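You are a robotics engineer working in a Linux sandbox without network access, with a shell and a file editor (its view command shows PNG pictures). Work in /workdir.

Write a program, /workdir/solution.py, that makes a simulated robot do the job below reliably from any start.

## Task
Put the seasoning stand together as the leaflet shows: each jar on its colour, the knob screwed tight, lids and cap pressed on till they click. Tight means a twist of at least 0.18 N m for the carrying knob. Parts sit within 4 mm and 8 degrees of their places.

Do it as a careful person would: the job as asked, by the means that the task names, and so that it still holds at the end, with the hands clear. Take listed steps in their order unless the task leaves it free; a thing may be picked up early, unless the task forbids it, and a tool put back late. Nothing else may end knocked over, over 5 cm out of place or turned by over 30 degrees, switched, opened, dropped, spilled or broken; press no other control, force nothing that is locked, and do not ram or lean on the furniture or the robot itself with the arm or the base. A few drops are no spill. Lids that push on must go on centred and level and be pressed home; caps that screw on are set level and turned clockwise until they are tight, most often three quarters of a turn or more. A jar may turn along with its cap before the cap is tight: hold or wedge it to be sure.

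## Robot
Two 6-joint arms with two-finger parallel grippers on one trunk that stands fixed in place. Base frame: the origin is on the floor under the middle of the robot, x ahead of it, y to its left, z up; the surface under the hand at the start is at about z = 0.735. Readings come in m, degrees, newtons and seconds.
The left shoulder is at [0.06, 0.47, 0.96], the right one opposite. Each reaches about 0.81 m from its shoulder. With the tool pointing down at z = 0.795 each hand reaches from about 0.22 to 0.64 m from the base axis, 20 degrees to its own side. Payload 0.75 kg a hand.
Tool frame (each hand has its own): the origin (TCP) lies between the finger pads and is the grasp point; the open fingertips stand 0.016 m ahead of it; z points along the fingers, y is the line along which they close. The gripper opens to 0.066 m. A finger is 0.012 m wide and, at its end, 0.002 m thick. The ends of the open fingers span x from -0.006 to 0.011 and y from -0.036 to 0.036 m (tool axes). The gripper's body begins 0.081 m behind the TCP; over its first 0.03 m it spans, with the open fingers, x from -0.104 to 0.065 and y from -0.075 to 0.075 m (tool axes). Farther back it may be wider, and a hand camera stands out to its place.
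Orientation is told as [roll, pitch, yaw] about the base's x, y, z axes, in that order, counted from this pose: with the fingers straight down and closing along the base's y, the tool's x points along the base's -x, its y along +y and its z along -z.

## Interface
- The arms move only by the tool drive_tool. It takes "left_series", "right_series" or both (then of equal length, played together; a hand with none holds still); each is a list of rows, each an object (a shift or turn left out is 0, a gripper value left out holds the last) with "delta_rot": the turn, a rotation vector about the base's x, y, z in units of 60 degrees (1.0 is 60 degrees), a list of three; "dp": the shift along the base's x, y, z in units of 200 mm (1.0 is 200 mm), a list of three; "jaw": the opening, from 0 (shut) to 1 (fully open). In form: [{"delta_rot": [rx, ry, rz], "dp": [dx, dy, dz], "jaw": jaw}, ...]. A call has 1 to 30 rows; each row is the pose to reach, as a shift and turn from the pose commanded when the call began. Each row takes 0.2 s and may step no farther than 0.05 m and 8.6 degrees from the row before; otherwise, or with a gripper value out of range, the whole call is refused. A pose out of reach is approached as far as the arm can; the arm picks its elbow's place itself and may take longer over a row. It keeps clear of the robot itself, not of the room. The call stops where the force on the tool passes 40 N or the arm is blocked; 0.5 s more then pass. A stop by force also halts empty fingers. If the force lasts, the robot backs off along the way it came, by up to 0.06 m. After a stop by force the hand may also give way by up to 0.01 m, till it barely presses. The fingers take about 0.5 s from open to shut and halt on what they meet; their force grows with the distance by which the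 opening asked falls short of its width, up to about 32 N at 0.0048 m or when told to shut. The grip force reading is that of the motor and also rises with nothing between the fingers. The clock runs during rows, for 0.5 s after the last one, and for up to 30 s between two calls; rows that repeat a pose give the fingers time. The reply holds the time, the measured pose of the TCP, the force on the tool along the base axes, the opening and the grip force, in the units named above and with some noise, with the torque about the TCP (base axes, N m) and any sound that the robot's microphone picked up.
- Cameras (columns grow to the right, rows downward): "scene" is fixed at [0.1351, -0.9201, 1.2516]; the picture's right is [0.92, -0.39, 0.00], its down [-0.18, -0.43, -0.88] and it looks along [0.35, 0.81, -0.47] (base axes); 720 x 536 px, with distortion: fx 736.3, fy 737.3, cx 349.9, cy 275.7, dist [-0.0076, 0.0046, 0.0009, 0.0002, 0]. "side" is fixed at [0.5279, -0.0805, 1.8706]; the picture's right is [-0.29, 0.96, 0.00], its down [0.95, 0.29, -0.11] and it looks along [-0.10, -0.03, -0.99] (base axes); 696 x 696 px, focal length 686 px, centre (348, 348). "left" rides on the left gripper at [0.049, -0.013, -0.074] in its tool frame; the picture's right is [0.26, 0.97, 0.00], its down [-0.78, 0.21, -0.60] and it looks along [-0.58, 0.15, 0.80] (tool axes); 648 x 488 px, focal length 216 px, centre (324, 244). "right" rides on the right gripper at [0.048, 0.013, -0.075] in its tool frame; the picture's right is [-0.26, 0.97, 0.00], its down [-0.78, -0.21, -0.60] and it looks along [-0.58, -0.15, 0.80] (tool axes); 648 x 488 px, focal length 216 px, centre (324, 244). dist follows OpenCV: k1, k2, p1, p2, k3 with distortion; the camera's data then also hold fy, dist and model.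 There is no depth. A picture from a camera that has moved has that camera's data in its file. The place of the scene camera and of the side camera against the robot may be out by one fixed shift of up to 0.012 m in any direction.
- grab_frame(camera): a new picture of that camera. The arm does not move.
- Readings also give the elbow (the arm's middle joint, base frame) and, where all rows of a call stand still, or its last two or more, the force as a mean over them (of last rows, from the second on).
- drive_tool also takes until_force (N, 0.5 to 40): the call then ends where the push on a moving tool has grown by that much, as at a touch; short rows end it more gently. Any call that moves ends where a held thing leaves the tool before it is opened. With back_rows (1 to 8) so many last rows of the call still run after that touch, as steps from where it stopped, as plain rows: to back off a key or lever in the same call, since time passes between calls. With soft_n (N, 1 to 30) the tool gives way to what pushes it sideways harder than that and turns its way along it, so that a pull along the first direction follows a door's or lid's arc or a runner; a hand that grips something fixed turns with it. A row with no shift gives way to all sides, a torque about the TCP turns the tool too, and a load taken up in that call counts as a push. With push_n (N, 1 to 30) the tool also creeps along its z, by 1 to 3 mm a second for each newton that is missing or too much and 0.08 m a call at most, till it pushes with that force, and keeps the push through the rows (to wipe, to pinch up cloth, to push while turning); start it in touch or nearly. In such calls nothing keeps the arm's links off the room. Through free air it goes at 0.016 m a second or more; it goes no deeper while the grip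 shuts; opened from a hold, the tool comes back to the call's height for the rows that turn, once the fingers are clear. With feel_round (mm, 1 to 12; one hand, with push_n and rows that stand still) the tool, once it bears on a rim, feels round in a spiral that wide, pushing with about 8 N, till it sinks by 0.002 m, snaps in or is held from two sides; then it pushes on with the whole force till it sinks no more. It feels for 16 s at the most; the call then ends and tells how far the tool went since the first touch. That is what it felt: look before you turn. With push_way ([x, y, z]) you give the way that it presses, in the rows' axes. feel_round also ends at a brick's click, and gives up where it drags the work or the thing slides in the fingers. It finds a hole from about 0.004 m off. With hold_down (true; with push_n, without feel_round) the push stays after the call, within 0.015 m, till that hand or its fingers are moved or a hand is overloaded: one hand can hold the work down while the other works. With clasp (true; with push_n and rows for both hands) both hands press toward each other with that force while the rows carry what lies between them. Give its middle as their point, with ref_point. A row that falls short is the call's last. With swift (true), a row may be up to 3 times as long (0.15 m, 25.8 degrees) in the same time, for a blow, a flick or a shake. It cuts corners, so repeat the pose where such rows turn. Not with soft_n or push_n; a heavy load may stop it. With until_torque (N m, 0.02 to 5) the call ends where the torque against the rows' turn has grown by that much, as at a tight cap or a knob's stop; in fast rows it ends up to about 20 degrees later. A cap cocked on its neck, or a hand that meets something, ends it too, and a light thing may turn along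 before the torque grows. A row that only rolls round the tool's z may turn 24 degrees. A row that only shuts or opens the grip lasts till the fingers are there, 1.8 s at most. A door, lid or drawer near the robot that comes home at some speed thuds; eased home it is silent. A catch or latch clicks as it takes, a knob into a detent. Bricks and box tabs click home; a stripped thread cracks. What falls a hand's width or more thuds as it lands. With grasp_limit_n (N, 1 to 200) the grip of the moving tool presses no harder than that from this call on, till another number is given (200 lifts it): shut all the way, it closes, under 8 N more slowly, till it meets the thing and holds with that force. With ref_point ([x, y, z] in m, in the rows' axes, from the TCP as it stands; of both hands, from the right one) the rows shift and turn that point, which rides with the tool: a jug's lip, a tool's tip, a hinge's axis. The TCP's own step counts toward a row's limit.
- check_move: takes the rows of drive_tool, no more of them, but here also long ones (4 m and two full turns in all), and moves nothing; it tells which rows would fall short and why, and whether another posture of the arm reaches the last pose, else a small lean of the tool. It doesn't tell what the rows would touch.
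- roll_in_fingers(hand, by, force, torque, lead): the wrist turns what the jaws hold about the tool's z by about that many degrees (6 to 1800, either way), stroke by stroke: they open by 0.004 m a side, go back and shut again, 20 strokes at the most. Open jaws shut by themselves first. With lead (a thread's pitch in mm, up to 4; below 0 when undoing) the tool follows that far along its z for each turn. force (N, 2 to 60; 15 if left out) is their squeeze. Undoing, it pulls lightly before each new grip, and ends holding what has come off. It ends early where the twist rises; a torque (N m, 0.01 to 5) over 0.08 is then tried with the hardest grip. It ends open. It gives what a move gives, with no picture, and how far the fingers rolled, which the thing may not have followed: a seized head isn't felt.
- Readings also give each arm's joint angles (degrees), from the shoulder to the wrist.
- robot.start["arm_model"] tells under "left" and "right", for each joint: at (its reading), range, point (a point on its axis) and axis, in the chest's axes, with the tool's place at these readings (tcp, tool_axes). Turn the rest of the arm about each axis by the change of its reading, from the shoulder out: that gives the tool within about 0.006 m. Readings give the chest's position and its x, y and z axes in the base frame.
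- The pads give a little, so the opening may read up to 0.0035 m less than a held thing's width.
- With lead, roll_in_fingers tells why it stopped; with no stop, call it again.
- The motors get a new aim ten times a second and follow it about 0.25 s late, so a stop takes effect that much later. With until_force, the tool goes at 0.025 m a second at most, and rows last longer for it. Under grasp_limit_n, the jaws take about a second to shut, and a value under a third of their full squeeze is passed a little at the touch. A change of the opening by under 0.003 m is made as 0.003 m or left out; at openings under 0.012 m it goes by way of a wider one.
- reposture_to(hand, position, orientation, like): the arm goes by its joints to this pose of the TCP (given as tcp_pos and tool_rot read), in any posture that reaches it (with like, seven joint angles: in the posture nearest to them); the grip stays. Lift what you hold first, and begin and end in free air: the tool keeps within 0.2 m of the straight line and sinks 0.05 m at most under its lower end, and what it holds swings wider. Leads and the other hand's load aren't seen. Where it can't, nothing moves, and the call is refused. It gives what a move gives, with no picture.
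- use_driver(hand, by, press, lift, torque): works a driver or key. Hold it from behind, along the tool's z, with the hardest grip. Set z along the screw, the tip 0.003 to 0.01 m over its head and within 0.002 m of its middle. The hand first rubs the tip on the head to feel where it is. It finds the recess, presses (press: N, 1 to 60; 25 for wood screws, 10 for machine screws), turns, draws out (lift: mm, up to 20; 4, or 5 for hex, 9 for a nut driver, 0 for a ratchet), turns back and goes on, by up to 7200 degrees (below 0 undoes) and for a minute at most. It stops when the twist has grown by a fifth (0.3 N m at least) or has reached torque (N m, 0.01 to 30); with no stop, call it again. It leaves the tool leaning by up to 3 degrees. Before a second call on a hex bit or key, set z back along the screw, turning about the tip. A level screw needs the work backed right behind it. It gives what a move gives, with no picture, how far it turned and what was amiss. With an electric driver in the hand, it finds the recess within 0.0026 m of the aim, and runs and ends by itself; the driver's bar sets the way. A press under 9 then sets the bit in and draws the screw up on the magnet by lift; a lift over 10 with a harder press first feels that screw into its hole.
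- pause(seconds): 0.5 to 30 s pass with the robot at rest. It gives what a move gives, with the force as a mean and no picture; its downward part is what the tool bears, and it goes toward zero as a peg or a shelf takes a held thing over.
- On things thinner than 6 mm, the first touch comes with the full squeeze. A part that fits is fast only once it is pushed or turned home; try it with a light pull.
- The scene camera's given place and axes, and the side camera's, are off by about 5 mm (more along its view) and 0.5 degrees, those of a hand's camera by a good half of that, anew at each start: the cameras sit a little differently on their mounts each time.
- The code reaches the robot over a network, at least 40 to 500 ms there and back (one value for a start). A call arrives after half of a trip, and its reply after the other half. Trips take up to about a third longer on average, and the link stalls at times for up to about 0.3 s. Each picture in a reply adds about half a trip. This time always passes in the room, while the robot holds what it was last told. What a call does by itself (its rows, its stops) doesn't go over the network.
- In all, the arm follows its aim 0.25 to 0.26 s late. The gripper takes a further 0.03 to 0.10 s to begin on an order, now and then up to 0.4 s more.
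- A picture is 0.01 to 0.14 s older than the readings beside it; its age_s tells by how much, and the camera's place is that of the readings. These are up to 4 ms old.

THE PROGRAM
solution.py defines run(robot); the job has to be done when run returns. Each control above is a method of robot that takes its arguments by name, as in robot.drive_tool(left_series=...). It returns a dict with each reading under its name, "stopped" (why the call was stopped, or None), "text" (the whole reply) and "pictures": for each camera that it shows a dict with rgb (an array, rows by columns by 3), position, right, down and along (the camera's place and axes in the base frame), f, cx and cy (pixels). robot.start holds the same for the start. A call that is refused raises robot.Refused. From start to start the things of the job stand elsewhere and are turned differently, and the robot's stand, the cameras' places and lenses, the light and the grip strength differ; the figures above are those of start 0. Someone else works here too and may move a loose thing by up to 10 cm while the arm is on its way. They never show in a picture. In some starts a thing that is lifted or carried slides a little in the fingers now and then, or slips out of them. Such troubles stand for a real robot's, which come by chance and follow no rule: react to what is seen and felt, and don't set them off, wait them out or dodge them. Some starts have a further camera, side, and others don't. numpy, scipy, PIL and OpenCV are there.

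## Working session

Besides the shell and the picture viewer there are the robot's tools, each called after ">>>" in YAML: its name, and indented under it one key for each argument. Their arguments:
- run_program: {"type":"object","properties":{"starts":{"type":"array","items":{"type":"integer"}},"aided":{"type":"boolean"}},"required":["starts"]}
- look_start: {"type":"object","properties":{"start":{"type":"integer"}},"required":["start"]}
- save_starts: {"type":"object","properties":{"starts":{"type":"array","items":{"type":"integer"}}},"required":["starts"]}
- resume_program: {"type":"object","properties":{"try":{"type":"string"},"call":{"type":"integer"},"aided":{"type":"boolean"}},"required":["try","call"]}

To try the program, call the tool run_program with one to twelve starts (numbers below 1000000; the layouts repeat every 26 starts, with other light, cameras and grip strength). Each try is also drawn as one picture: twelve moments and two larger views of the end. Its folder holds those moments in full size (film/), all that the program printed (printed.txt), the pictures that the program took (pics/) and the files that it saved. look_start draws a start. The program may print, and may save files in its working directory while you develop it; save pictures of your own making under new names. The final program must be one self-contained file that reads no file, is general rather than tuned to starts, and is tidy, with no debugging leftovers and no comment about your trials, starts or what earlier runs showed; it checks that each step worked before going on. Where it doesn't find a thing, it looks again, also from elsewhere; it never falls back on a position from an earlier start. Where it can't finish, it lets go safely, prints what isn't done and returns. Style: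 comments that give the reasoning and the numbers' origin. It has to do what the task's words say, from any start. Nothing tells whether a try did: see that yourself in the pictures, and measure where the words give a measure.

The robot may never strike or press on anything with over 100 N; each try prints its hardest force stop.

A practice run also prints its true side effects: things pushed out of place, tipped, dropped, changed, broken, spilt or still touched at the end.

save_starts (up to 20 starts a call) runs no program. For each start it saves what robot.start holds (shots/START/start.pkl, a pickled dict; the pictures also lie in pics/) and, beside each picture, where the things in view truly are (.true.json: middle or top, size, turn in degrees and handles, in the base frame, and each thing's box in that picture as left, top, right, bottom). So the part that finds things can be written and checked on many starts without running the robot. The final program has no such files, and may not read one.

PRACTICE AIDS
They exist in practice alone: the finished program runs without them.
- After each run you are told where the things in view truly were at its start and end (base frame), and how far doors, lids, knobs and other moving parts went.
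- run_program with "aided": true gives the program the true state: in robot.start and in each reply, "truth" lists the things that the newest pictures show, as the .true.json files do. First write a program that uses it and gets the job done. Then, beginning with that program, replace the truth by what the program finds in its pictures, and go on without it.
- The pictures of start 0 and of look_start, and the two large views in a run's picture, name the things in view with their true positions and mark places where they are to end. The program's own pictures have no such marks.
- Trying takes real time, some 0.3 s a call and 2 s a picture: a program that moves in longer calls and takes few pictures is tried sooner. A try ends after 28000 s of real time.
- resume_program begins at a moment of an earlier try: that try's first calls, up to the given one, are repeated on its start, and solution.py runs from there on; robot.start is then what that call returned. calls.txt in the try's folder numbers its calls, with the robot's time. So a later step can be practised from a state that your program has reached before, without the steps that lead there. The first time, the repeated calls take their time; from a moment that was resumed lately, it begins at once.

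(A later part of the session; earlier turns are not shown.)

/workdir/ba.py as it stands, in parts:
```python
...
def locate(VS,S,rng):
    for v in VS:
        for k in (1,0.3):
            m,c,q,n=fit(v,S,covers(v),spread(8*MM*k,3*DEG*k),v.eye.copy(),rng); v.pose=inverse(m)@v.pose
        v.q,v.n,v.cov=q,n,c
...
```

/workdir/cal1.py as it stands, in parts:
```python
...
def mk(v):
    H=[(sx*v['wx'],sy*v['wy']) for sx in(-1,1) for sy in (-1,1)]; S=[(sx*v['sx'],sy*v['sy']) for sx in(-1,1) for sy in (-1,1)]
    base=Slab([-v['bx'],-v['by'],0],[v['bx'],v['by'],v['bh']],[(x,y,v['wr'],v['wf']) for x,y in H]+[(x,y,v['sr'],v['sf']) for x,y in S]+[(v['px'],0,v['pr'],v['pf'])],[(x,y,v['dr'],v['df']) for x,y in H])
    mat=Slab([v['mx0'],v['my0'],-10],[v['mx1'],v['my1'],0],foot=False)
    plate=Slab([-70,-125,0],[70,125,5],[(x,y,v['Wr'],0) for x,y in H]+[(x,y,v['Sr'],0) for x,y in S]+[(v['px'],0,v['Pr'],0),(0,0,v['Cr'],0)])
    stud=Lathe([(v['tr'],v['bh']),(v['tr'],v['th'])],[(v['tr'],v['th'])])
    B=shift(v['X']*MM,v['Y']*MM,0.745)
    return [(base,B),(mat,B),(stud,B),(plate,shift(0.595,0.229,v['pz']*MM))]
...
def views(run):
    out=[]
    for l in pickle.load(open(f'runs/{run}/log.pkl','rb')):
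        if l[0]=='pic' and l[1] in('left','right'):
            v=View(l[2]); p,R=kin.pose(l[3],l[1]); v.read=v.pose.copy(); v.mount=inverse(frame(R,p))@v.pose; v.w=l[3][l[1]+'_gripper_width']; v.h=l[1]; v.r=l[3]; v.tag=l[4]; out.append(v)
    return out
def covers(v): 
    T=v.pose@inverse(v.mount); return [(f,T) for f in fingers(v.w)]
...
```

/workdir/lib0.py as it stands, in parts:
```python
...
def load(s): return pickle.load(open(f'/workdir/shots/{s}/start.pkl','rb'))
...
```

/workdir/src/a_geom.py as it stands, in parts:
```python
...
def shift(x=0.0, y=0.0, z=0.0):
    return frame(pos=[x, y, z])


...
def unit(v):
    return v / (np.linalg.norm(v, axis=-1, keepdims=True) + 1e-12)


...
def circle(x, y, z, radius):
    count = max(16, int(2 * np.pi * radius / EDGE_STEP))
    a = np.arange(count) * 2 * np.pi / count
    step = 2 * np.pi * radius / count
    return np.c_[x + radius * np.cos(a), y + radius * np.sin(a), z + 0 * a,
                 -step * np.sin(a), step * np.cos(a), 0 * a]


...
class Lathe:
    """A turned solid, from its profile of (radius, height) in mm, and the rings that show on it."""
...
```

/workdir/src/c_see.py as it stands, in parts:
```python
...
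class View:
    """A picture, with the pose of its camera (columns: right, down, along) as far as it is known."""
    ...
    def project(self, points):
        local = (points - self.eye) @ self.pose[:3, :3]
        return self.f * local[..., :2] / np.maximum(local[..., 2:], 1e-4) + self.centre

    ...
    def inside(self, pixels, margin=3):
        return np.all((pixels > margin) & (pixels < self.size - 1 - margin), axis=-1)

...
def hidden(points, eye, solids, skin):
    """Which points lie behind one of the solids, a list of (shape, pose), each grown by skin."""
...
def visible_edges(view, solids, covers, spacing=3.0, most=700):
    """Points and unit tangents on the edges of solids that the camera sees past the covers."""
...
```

View /workdir/v/a.png

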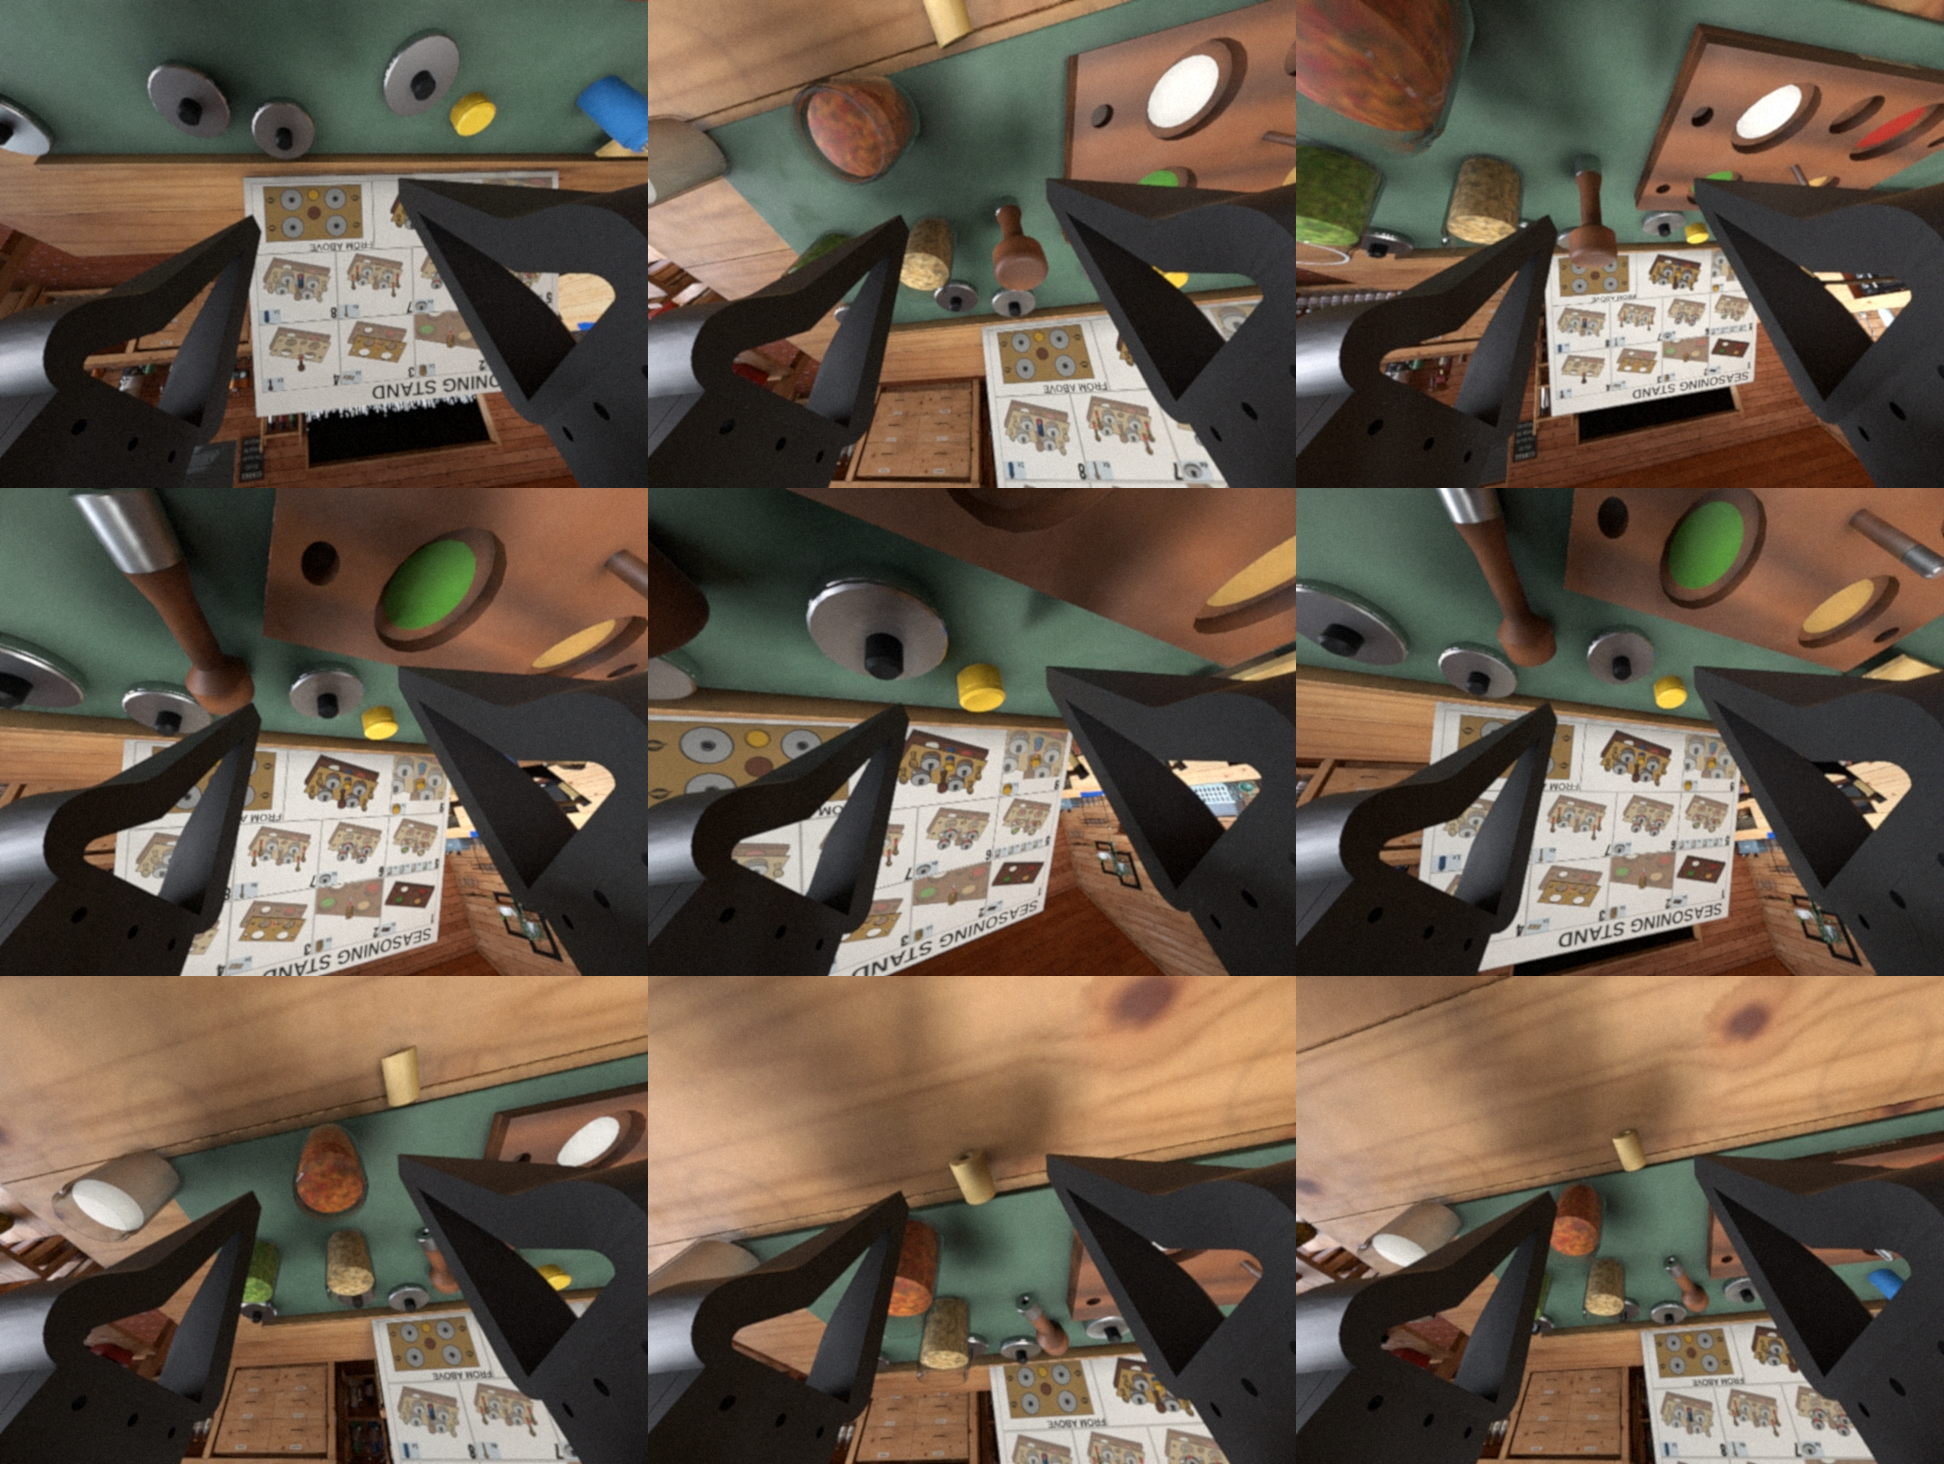

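View /workdir/v/b.png

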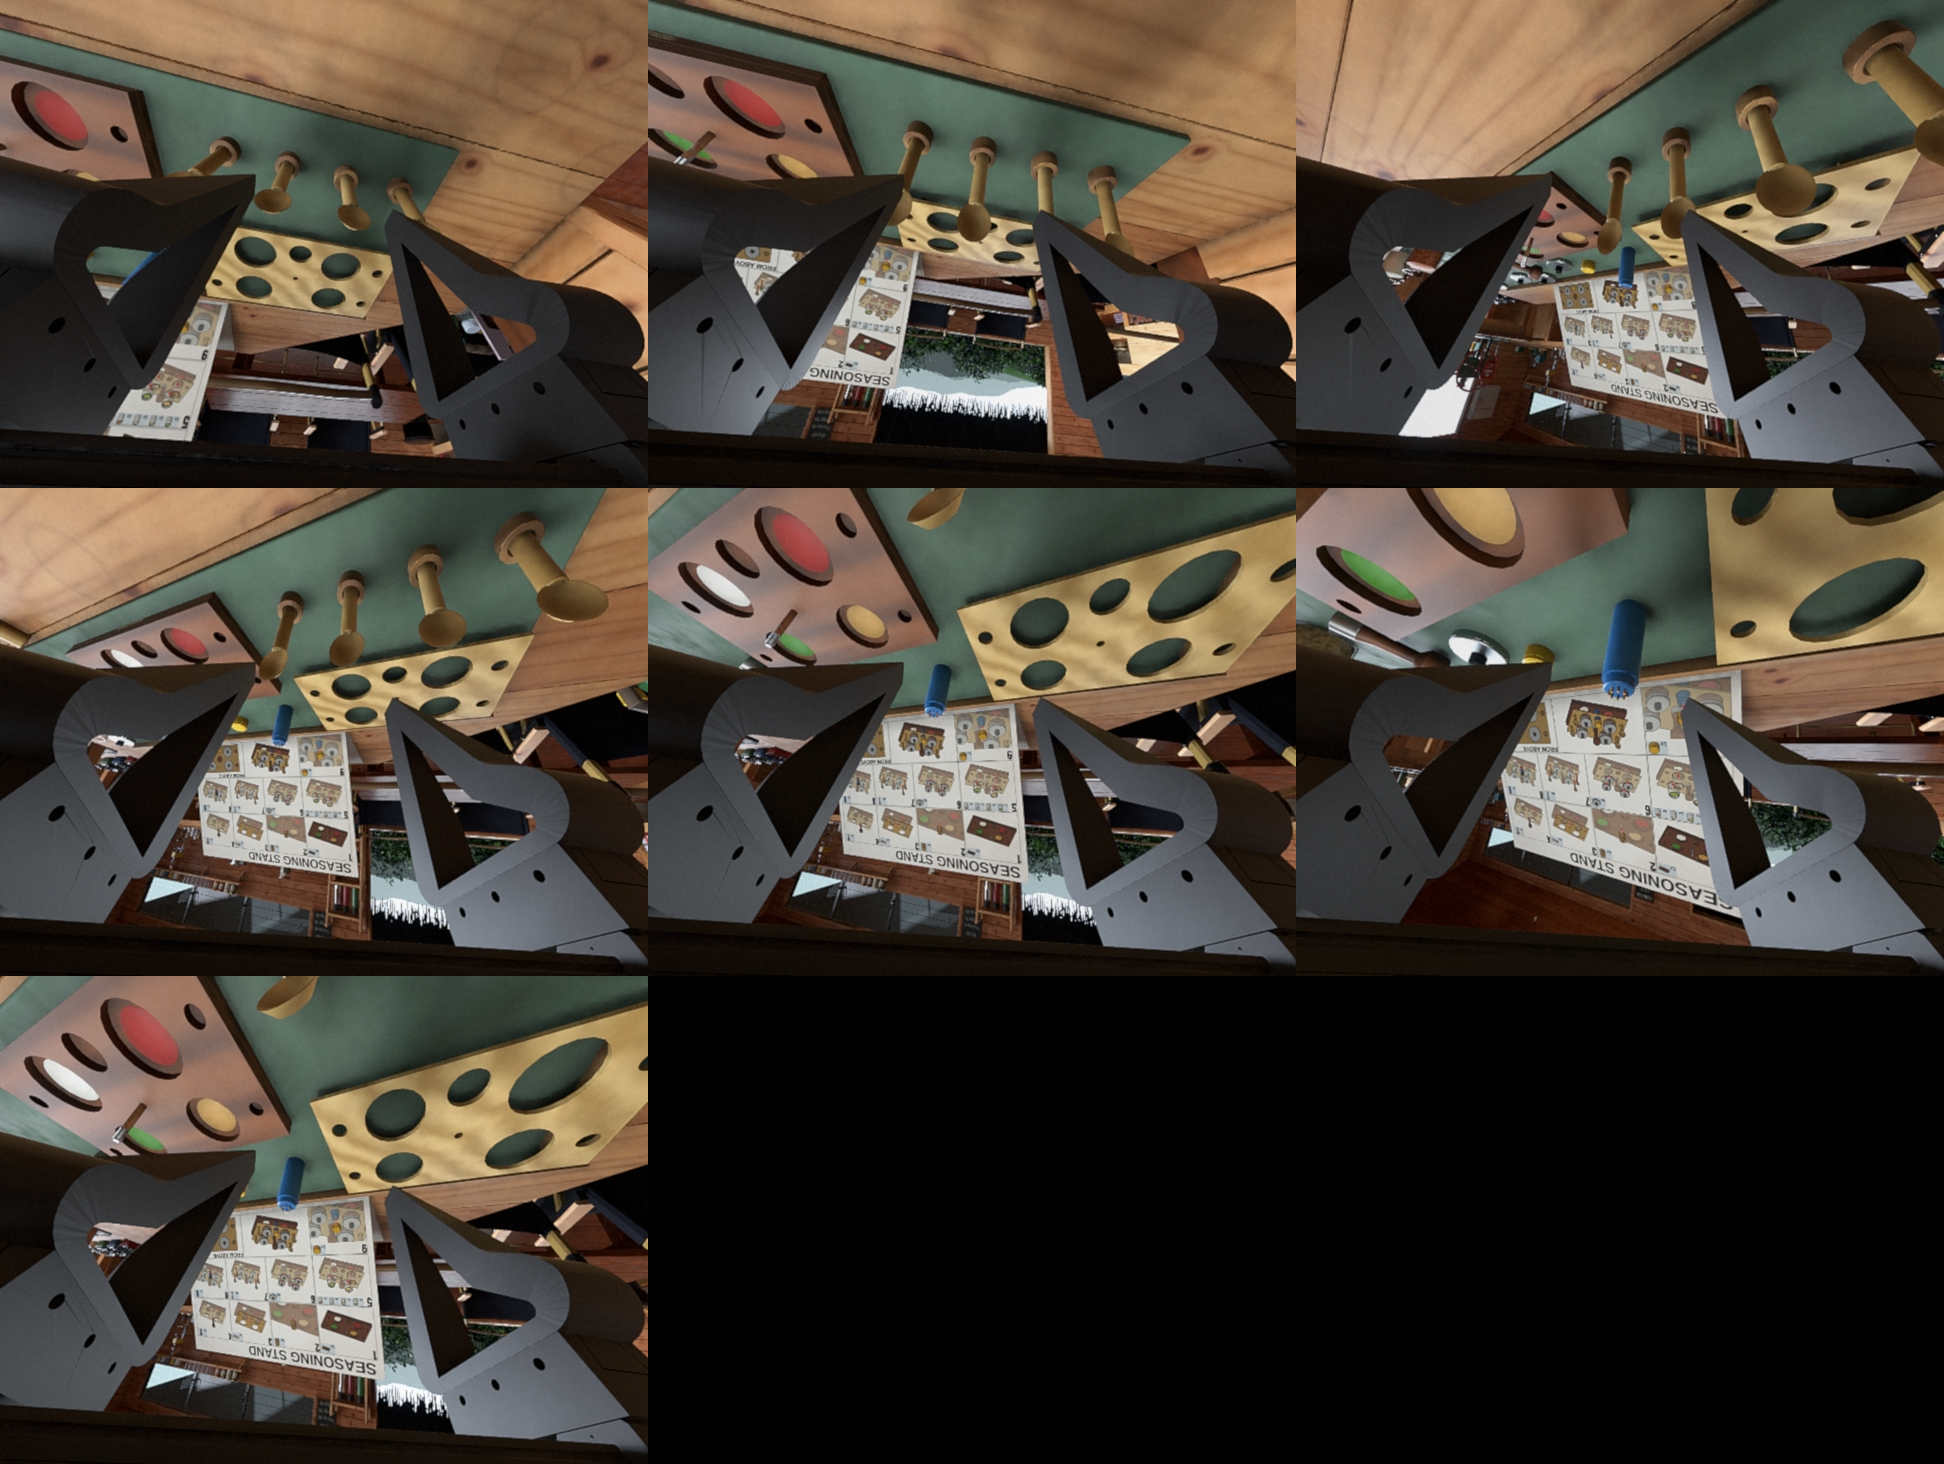

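```bash
cd /workdir && export OMP_NUM_THREADS=1 OPENBLAS_NUM_THREADS=1 && cat > crop.py <<'EOF'
from ba import *
def crop(v,c,half,n=300,up=UP):
    d=unit(np.array(c)-v.eye); r=unit(np.cross(d,up)); u=np.cross(r,d)
    g=np.linspace(-half,half,n); P=np.array(c)+g[None,:,None]*r+g[::-1,None,None]*u
    px=v.project(P).astype(np.float32); return cv2.remap(np.ascontiguousarray(v.rgb[...,::-1]),px[...,0],px[...,1],cv2.INTER_CUBIC)
if __name__=='__main__':
    rng=np.random.default_rng(0); V=pickle.load(open('V.pkl','rb'))
    VS=views('006_start0')+views('005_start0')[:44]; locate(VS,mk(V),rng)
    print([round(v.q,2) for v in VS])
    for v in VS: del v.smooth
    pickle.dump([v.__dict__ for v in VS],open('VS0.pkl','wb'))
    P={'knob':([0.51,-0.231,0.79],.055),'lid':([0.602,-0.13,0.757],.035),'cap':([0.625,-0.075,0.755],.025),'pot':([0.61,0.044,0.78],.045),'spoon':([0.445,0.259,0.796],.06),'jar':([0.419,-0.31,0.78],.05)}
    rows=[]
    for k,(c,h) in P.items():
        c=np.array(c); L=[v for v in VS if v.q>0.5 and v.inside(v.project(c),20) and not hidden(c[None],v.eye,covers(v),-4*MM)[0]]
        L.sort(key=lambda v:np.linalg.norm(v.eye-c)); rows.append(np.hstack([crop(v,c,h) for v in (L*5)[:5]]))
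    cv2.imwrite('v/a.png',np.vstack(rows))
EOF
python crop.py
```

```text
[np.float64(0.64), np.float64(0.84), np.float64(0.87), np.float64(0.87), np.float64(0.74), np.float64(0.91), np.float64(0.87), np.float64(0.78), np.float64(0.91), np.float64(0.82), np.float64(0.84), np.float64(0.77), np.float64(0.82), np.float64(0.91), np.float64(0.94), np.float64(0.91), np.float64(0.87), np.float64(0.83), np.float64(0.88), np.float64(0.79), np.float64(0.91), np.float64(0.84), np.float64(0.84), np.float64(0.89), np.float64(0.89), np.float64(0.86), np.float64(0.88), np.float64(0.87), np.float64(0.86), np.float64(0.85), np.float64(0.86), np.float64(0.82), np.float64(0.83), np.float64(0.83), np.float64(0.89), np.float64(0.84), np.float64(0.84), np.float64(0.84), np.float64(0.83), np.float64(0.83), np.float64(0.84), np.float64(0.84), np.float64(0.84), np.float64(0.85), np.float64(0.84), np.float64(0.84), np.float64(0.82), np.float64(0.85), np.float64(0.83), np.float64(0.83), np.float64(0.83), np.float64(0.85), np.float64(0.87), np.float64(0.87), np.float64(0.83), np.float64(0.83), np.float64(0.88), np.float64(0.86), np.float64(0.87), np.float64(0.87)]
```

View /workdir/v/a.png

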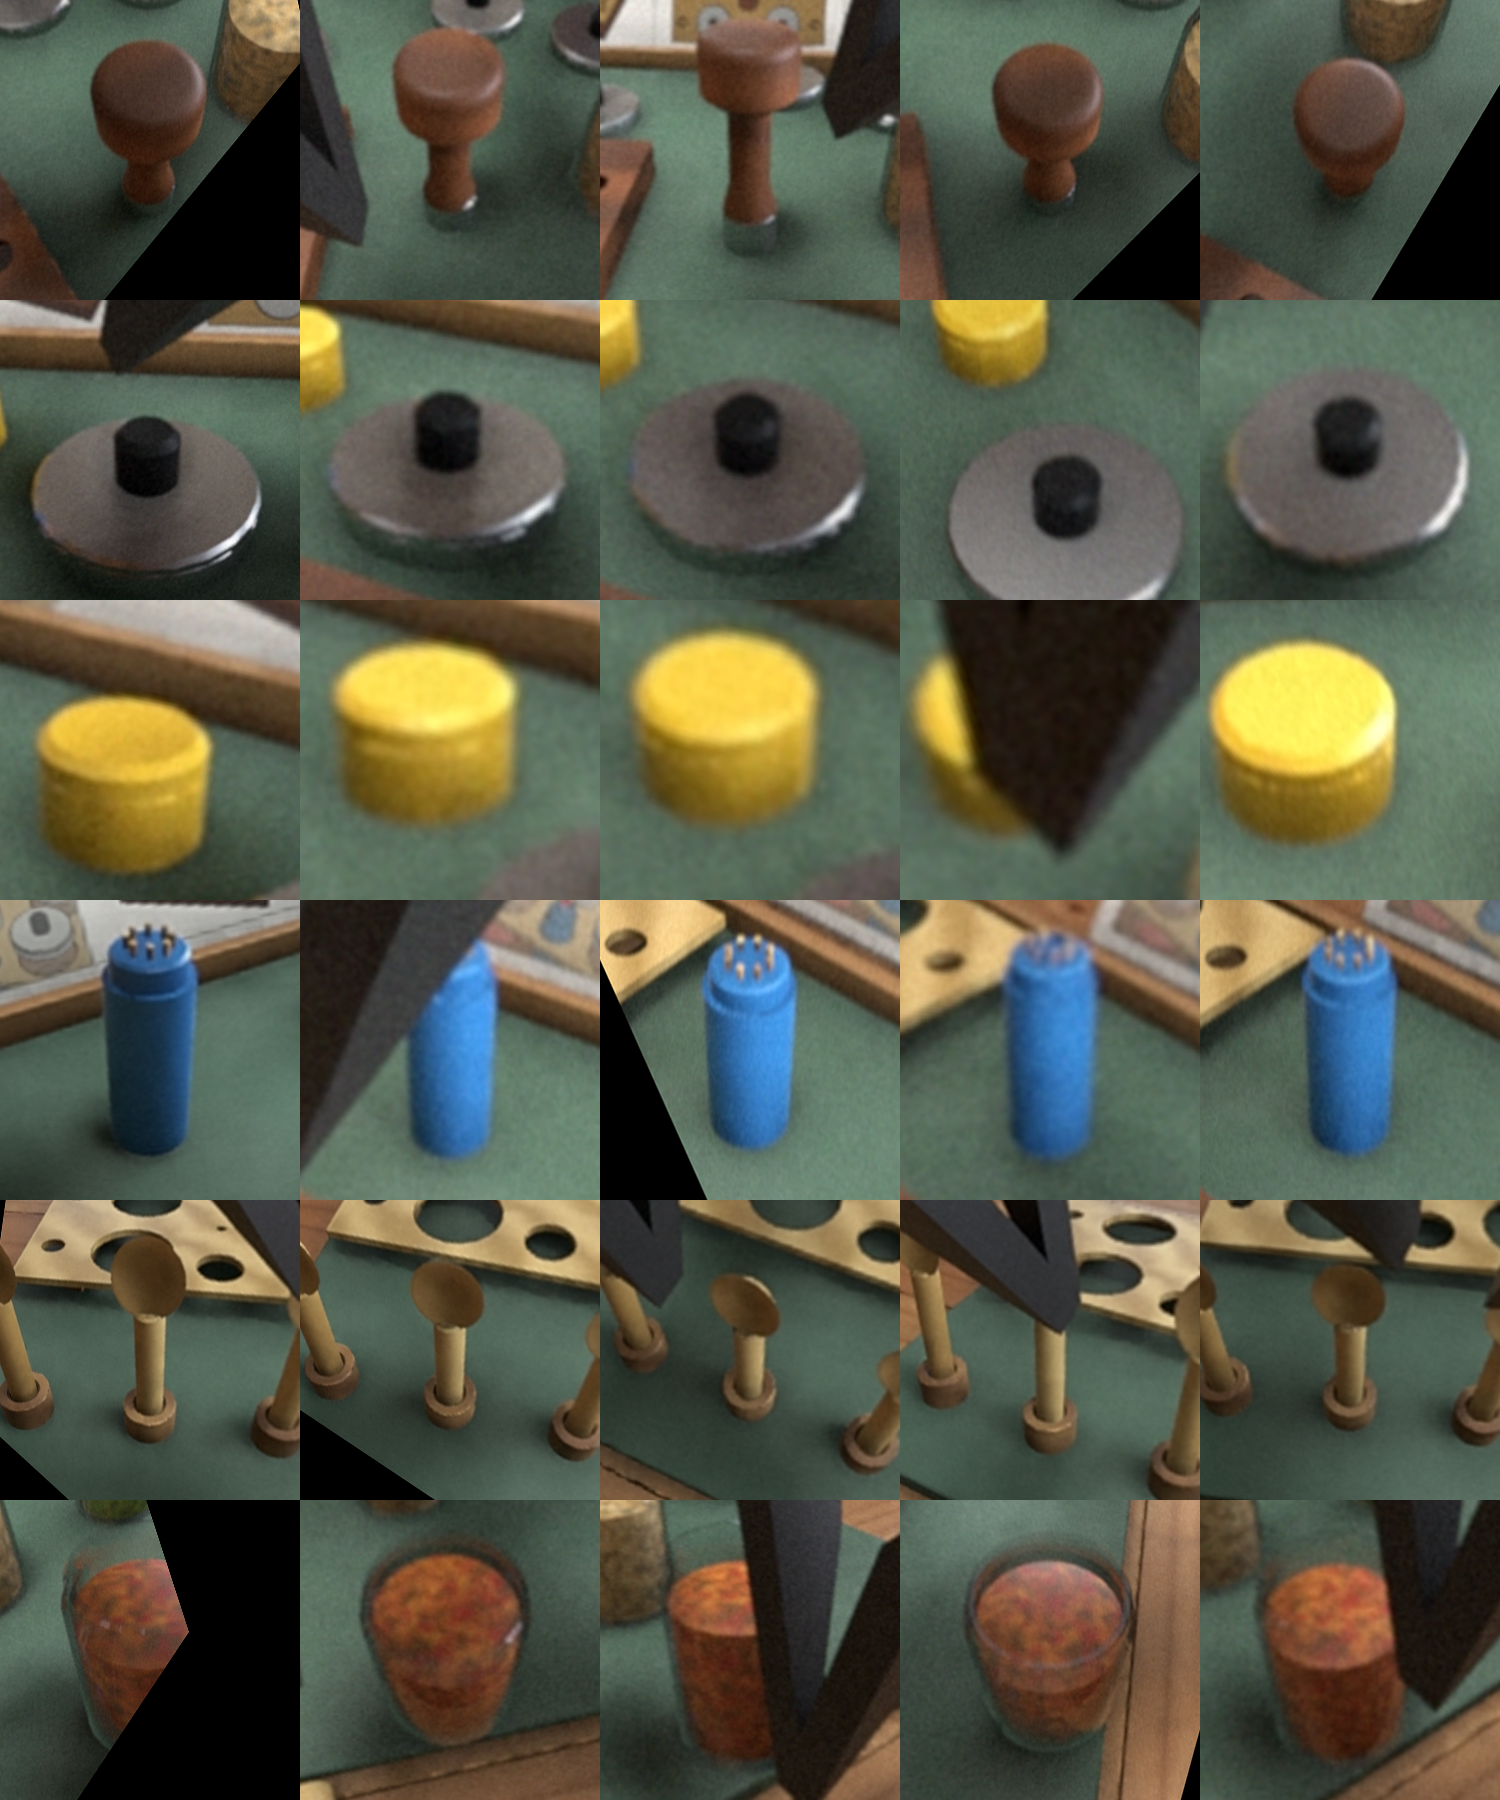

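```bash
cd /workdir && export OMP_NUM_THREADS=1 OPENBLAS_NUM_THREADS=1 && cat > ba4.py <<'EOF'
from crop import *
def getVS():
    out=[]
    for d in pickle.load(open('VS0.pkl','rb')):
        v=View.__new__(View); v.__dict__=d; v.smooth=cv2.GaussianBlur(v.rgb.astype(np.float32),(0,0),0.6); out.append(v)
    return out
def at(v): return shift(v['X']*MM,v['Y']*MM,v.get('Z',745)*MM)
M={
'knob':(lambda v:[(Lathe([(v['r0'],0),(v['r0'],v['z1']),(v['r1'],v['z2']),(v['r1'],v['z3']),(v['r2'],v['z4']),(v['r2'],v['z5']),(v['r3'],v['z6'])],[(v['r0'],v['z1']),(v['r2'],v['z4']),(v['r2'],v['z5']),(v['r3'],v['z6'])]),at(v))],dict(X=510,Y=-231,r0=10,z1=14,r1=8,z2=28,z3=64,r2=17,z4=71,z5=87,r3=14,z6=90),.055,45),
'lid':(lambda v:[(Lathe([(v['r0'],0),(v['r0'],v['z1']),(v['r1'],v['z1']),(v['r1'],v['z2']),(1,v['z3'])],[(v['r0'],v['z1']),(v['r1'],v['z1'])]),at(v))],dict(X=602,Y=-130,r0=28,z1=10,r1=7.5,z2=22.5,z3=25),.035,12),
'cap':(lambda v:[(Lathe([(v['r0'],0),(v['r0'],v['z1']),(v['r1'],v['z2'])],[(v['r0'],0),(v['r0'],v['z1'])]),at(v))],dict(X=626,Y=-72,r0=14,z1=16,r1=12,z2=18),.025,9),
'pot':(lambda v:[(Lathe([(v['r0'],0),(v['r0'],v['z1']),(v['r1'],v['z1']),(v['r1'],v['z2'])],[(v['r0'],0),(v['r0'],v['z1']),(v['r1'],v['z2'])]),at(v))],dict(X=610,Y=44,r0=13,z1=60,r1=11,z2=70),.045,35),
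'chilli':(lambda v:[(Lathe([(v['r0'],v['z0']),(v['r0'],v['z1'])],[(v['r0'],v['z0']),(v['r0'],v['z1'])]),at(v))],dict(X=419,Y=-310,r0=22.3,z0=3,z1=55),.05,35),
'peanut':(lambda v:[(Lathe([(v['r0'],v['z0']),(v['r0'],v['z1'])],[(v['r0'],v['z0']),(v['r0'],v['z1'])]),at(v))],dict(X=528,Y=-311,r0=22.3,z0=3,z1=55),.05,35),
'spoon':(lambda v:[s for k in (-1,0,1,2) for s in [(Lathe([(v['r0'],0),(v['r0'],v['z0']),(v['r1'],v['z0']),(v['r1'],v['z1'])],[(v['r0'],0),(v['r0'],v['z0']),(v['r2'],v['z0'])]),at(v)@shift(0,0.06*k,0))]],dict(X=445,Y=199,r0=11,z0=12,r1=6,r2=8,z1=70),.06,50),
}
if __name__=='__main__':
    VS=[v for v in getVS() if v.q>0.7]; rng=np.random.default_rng(0); rows=[]
    for k,(m,V,h,zc) in M.items():
        c=np.array([V['X'],V['Y'],745+zc])*MM
        L=[v for v in VS if v.inside(v.project(c),20) and not hidden(c[None],v.eye,covers(v),-4*MM)[0] and np.linalg.norm(v.eye-c)<0.3]
        L.sort(key=lambda v:np.linalg.norm(v.eye-c)); print(k,len(L))
        ba(L,m,V,['X','Y'],laps=6,cam=False,w0=3)
        ba(L,m,V,list(V),laps=8,cam=False,w0=1.5)
        c=np.array([V['X'],V['Y'],745+zc])*MM; R=[]
        for v in (L*5)[:5]:
            im=crop(v,c,h); P,T=visible_edges(v,m(V),covers(v),spacing=2)
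            d=unit(c-v.eye); r=unit(np.cross(d,UP)); u=np.cross(r,d); Q=v.eye+(P-v.eye)*((c-v.eye)@d/((P-v.eye)@d))[:,None]-c
            for a,b in zip(Q@r,Q@u): cv2.circle(im,(int((a/h+1)*149.5*16),int((1-b/h)*149.5*16)),14,(255,0,255),-1,cv2.LINE_AA,4)
            R.append(im)
        rows.append(np.hstack(R))
    cv2.imwrite('v/a.png',np.vstack(rows))
EOF
python ba4.py
```

```text
knob 17
[0.5  0.82] 17 lens 216.39999945350564 [323.5 243.5] -2.056198487857441e-07
X=509.96(0.02) Y=-230.32(0.02)
[0.61 0.66] 17 lens 216.39999920826767 [323.5 243.5] -1.2996537949245904e-07
X=510.13(0.02) Y=-230.46(0.02) r0=10.82(0.03) z1=18.07(0.11) r1=7.74(0.04) z2=29.58(0.53) z3=64.31(0.51) r2=16.69(0.02) z4=69.38(0.07) z5=86.24(0.06) r3=14.16(0.03) z6=89.91(0.06)
lid 30
[0.68 0.62] 30 lens 216.39999957922365 [323.5 243.5] -3.703970394399901e-08
X=601.64(0.04) Y=-129.69(0.03)
[0.69 0.59] 30 lens 216.39999942891404 [323.5 243.5] -6.390209008103782e-09
X=601.95(0.08) Y=-129.78(0.03) r0=27.97(0.03) z1=9.52(0.08) r1=7.06(0.05) z2=22.50(4.47) z3=25.00(4.47)
cap 20
[0.71 0.66] 17 lens 216.39999958770932 [323.5 243.5] 2.807665183976715e-08
X=627.90(0.08) Y=-68.04(0.07)
[0.87 0.38] 18 lens 216.3999996397075 [323.5 243.5] -2.376394212351493e-09
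X=628.34(0.10) Y=-67.73(0.06) r0=14.90(0.06) z1=17.03(0.14) r1=14.65(0.86) z2=19.97(4.41)
pot 19
[0.74 0.61] 19 lens 216.39999972731823 [323.5 243.5] 8.612596510541152e-08
X=610.56(0.06) Y=44.23(0.05)
[0.81 0.49] 19 lens 216.4000000213331 [323.5 243.5] 1.2065174630525815e-07
X=610.56(0.06) Y=44.20(0.05) r0=12.72(0.04) z1=60.32(0.13) r1=11.35(0.06) z2=68.40(0.09)
chilli 8
[0.61 0.75] 8 lens 216.39999908153854 [323.5 243.5] 1.6015173574821428e-07
X=419.17(0.03) Y=-309.36(0.03)
[0.63 0.71] 8 lens 216.39999930734297 [323.5 243.5] 6.611215880964095e-08
X=419.04(0.04) Y=-309.28(0.06) r0=22.45(0.03) z0=4.53(0.16) z1=55.25(0.08)
peanut 12
[0.62 0.69] 12 lens 216.3999992601379 [323.5 243.5] -3.900227780679102e-08
X=528.08(0.03) Y=-310.10(0.04)
[0.66 0.61] 12 lens 216.39999939812517 [323.5 243.5] -2.4795456897356797e-08
X=528.29(0.06) Y=-310.42(0.07) r0=22.55(0.03) z0=4.12(0.16) z1=54.51(0.09)
spoon 6
[0.65 0.7 ] 6 lens 216.39999996653574 [323.5 243.5] -9.416281505736073e-08
X=445.11(0.03) Y=199.00(0.02)
[0.85 0.45] 6 lens 216.39999991221802 [323.5 243.5] -8.500645200335657e-08
X=445.35(0.04) Y=199.09(0.02) r0=11.94(0.03) z0=15.44(0.08) r1=6.00(0.02) r2=7.54(0.05) z1=70.00(4.47)
```

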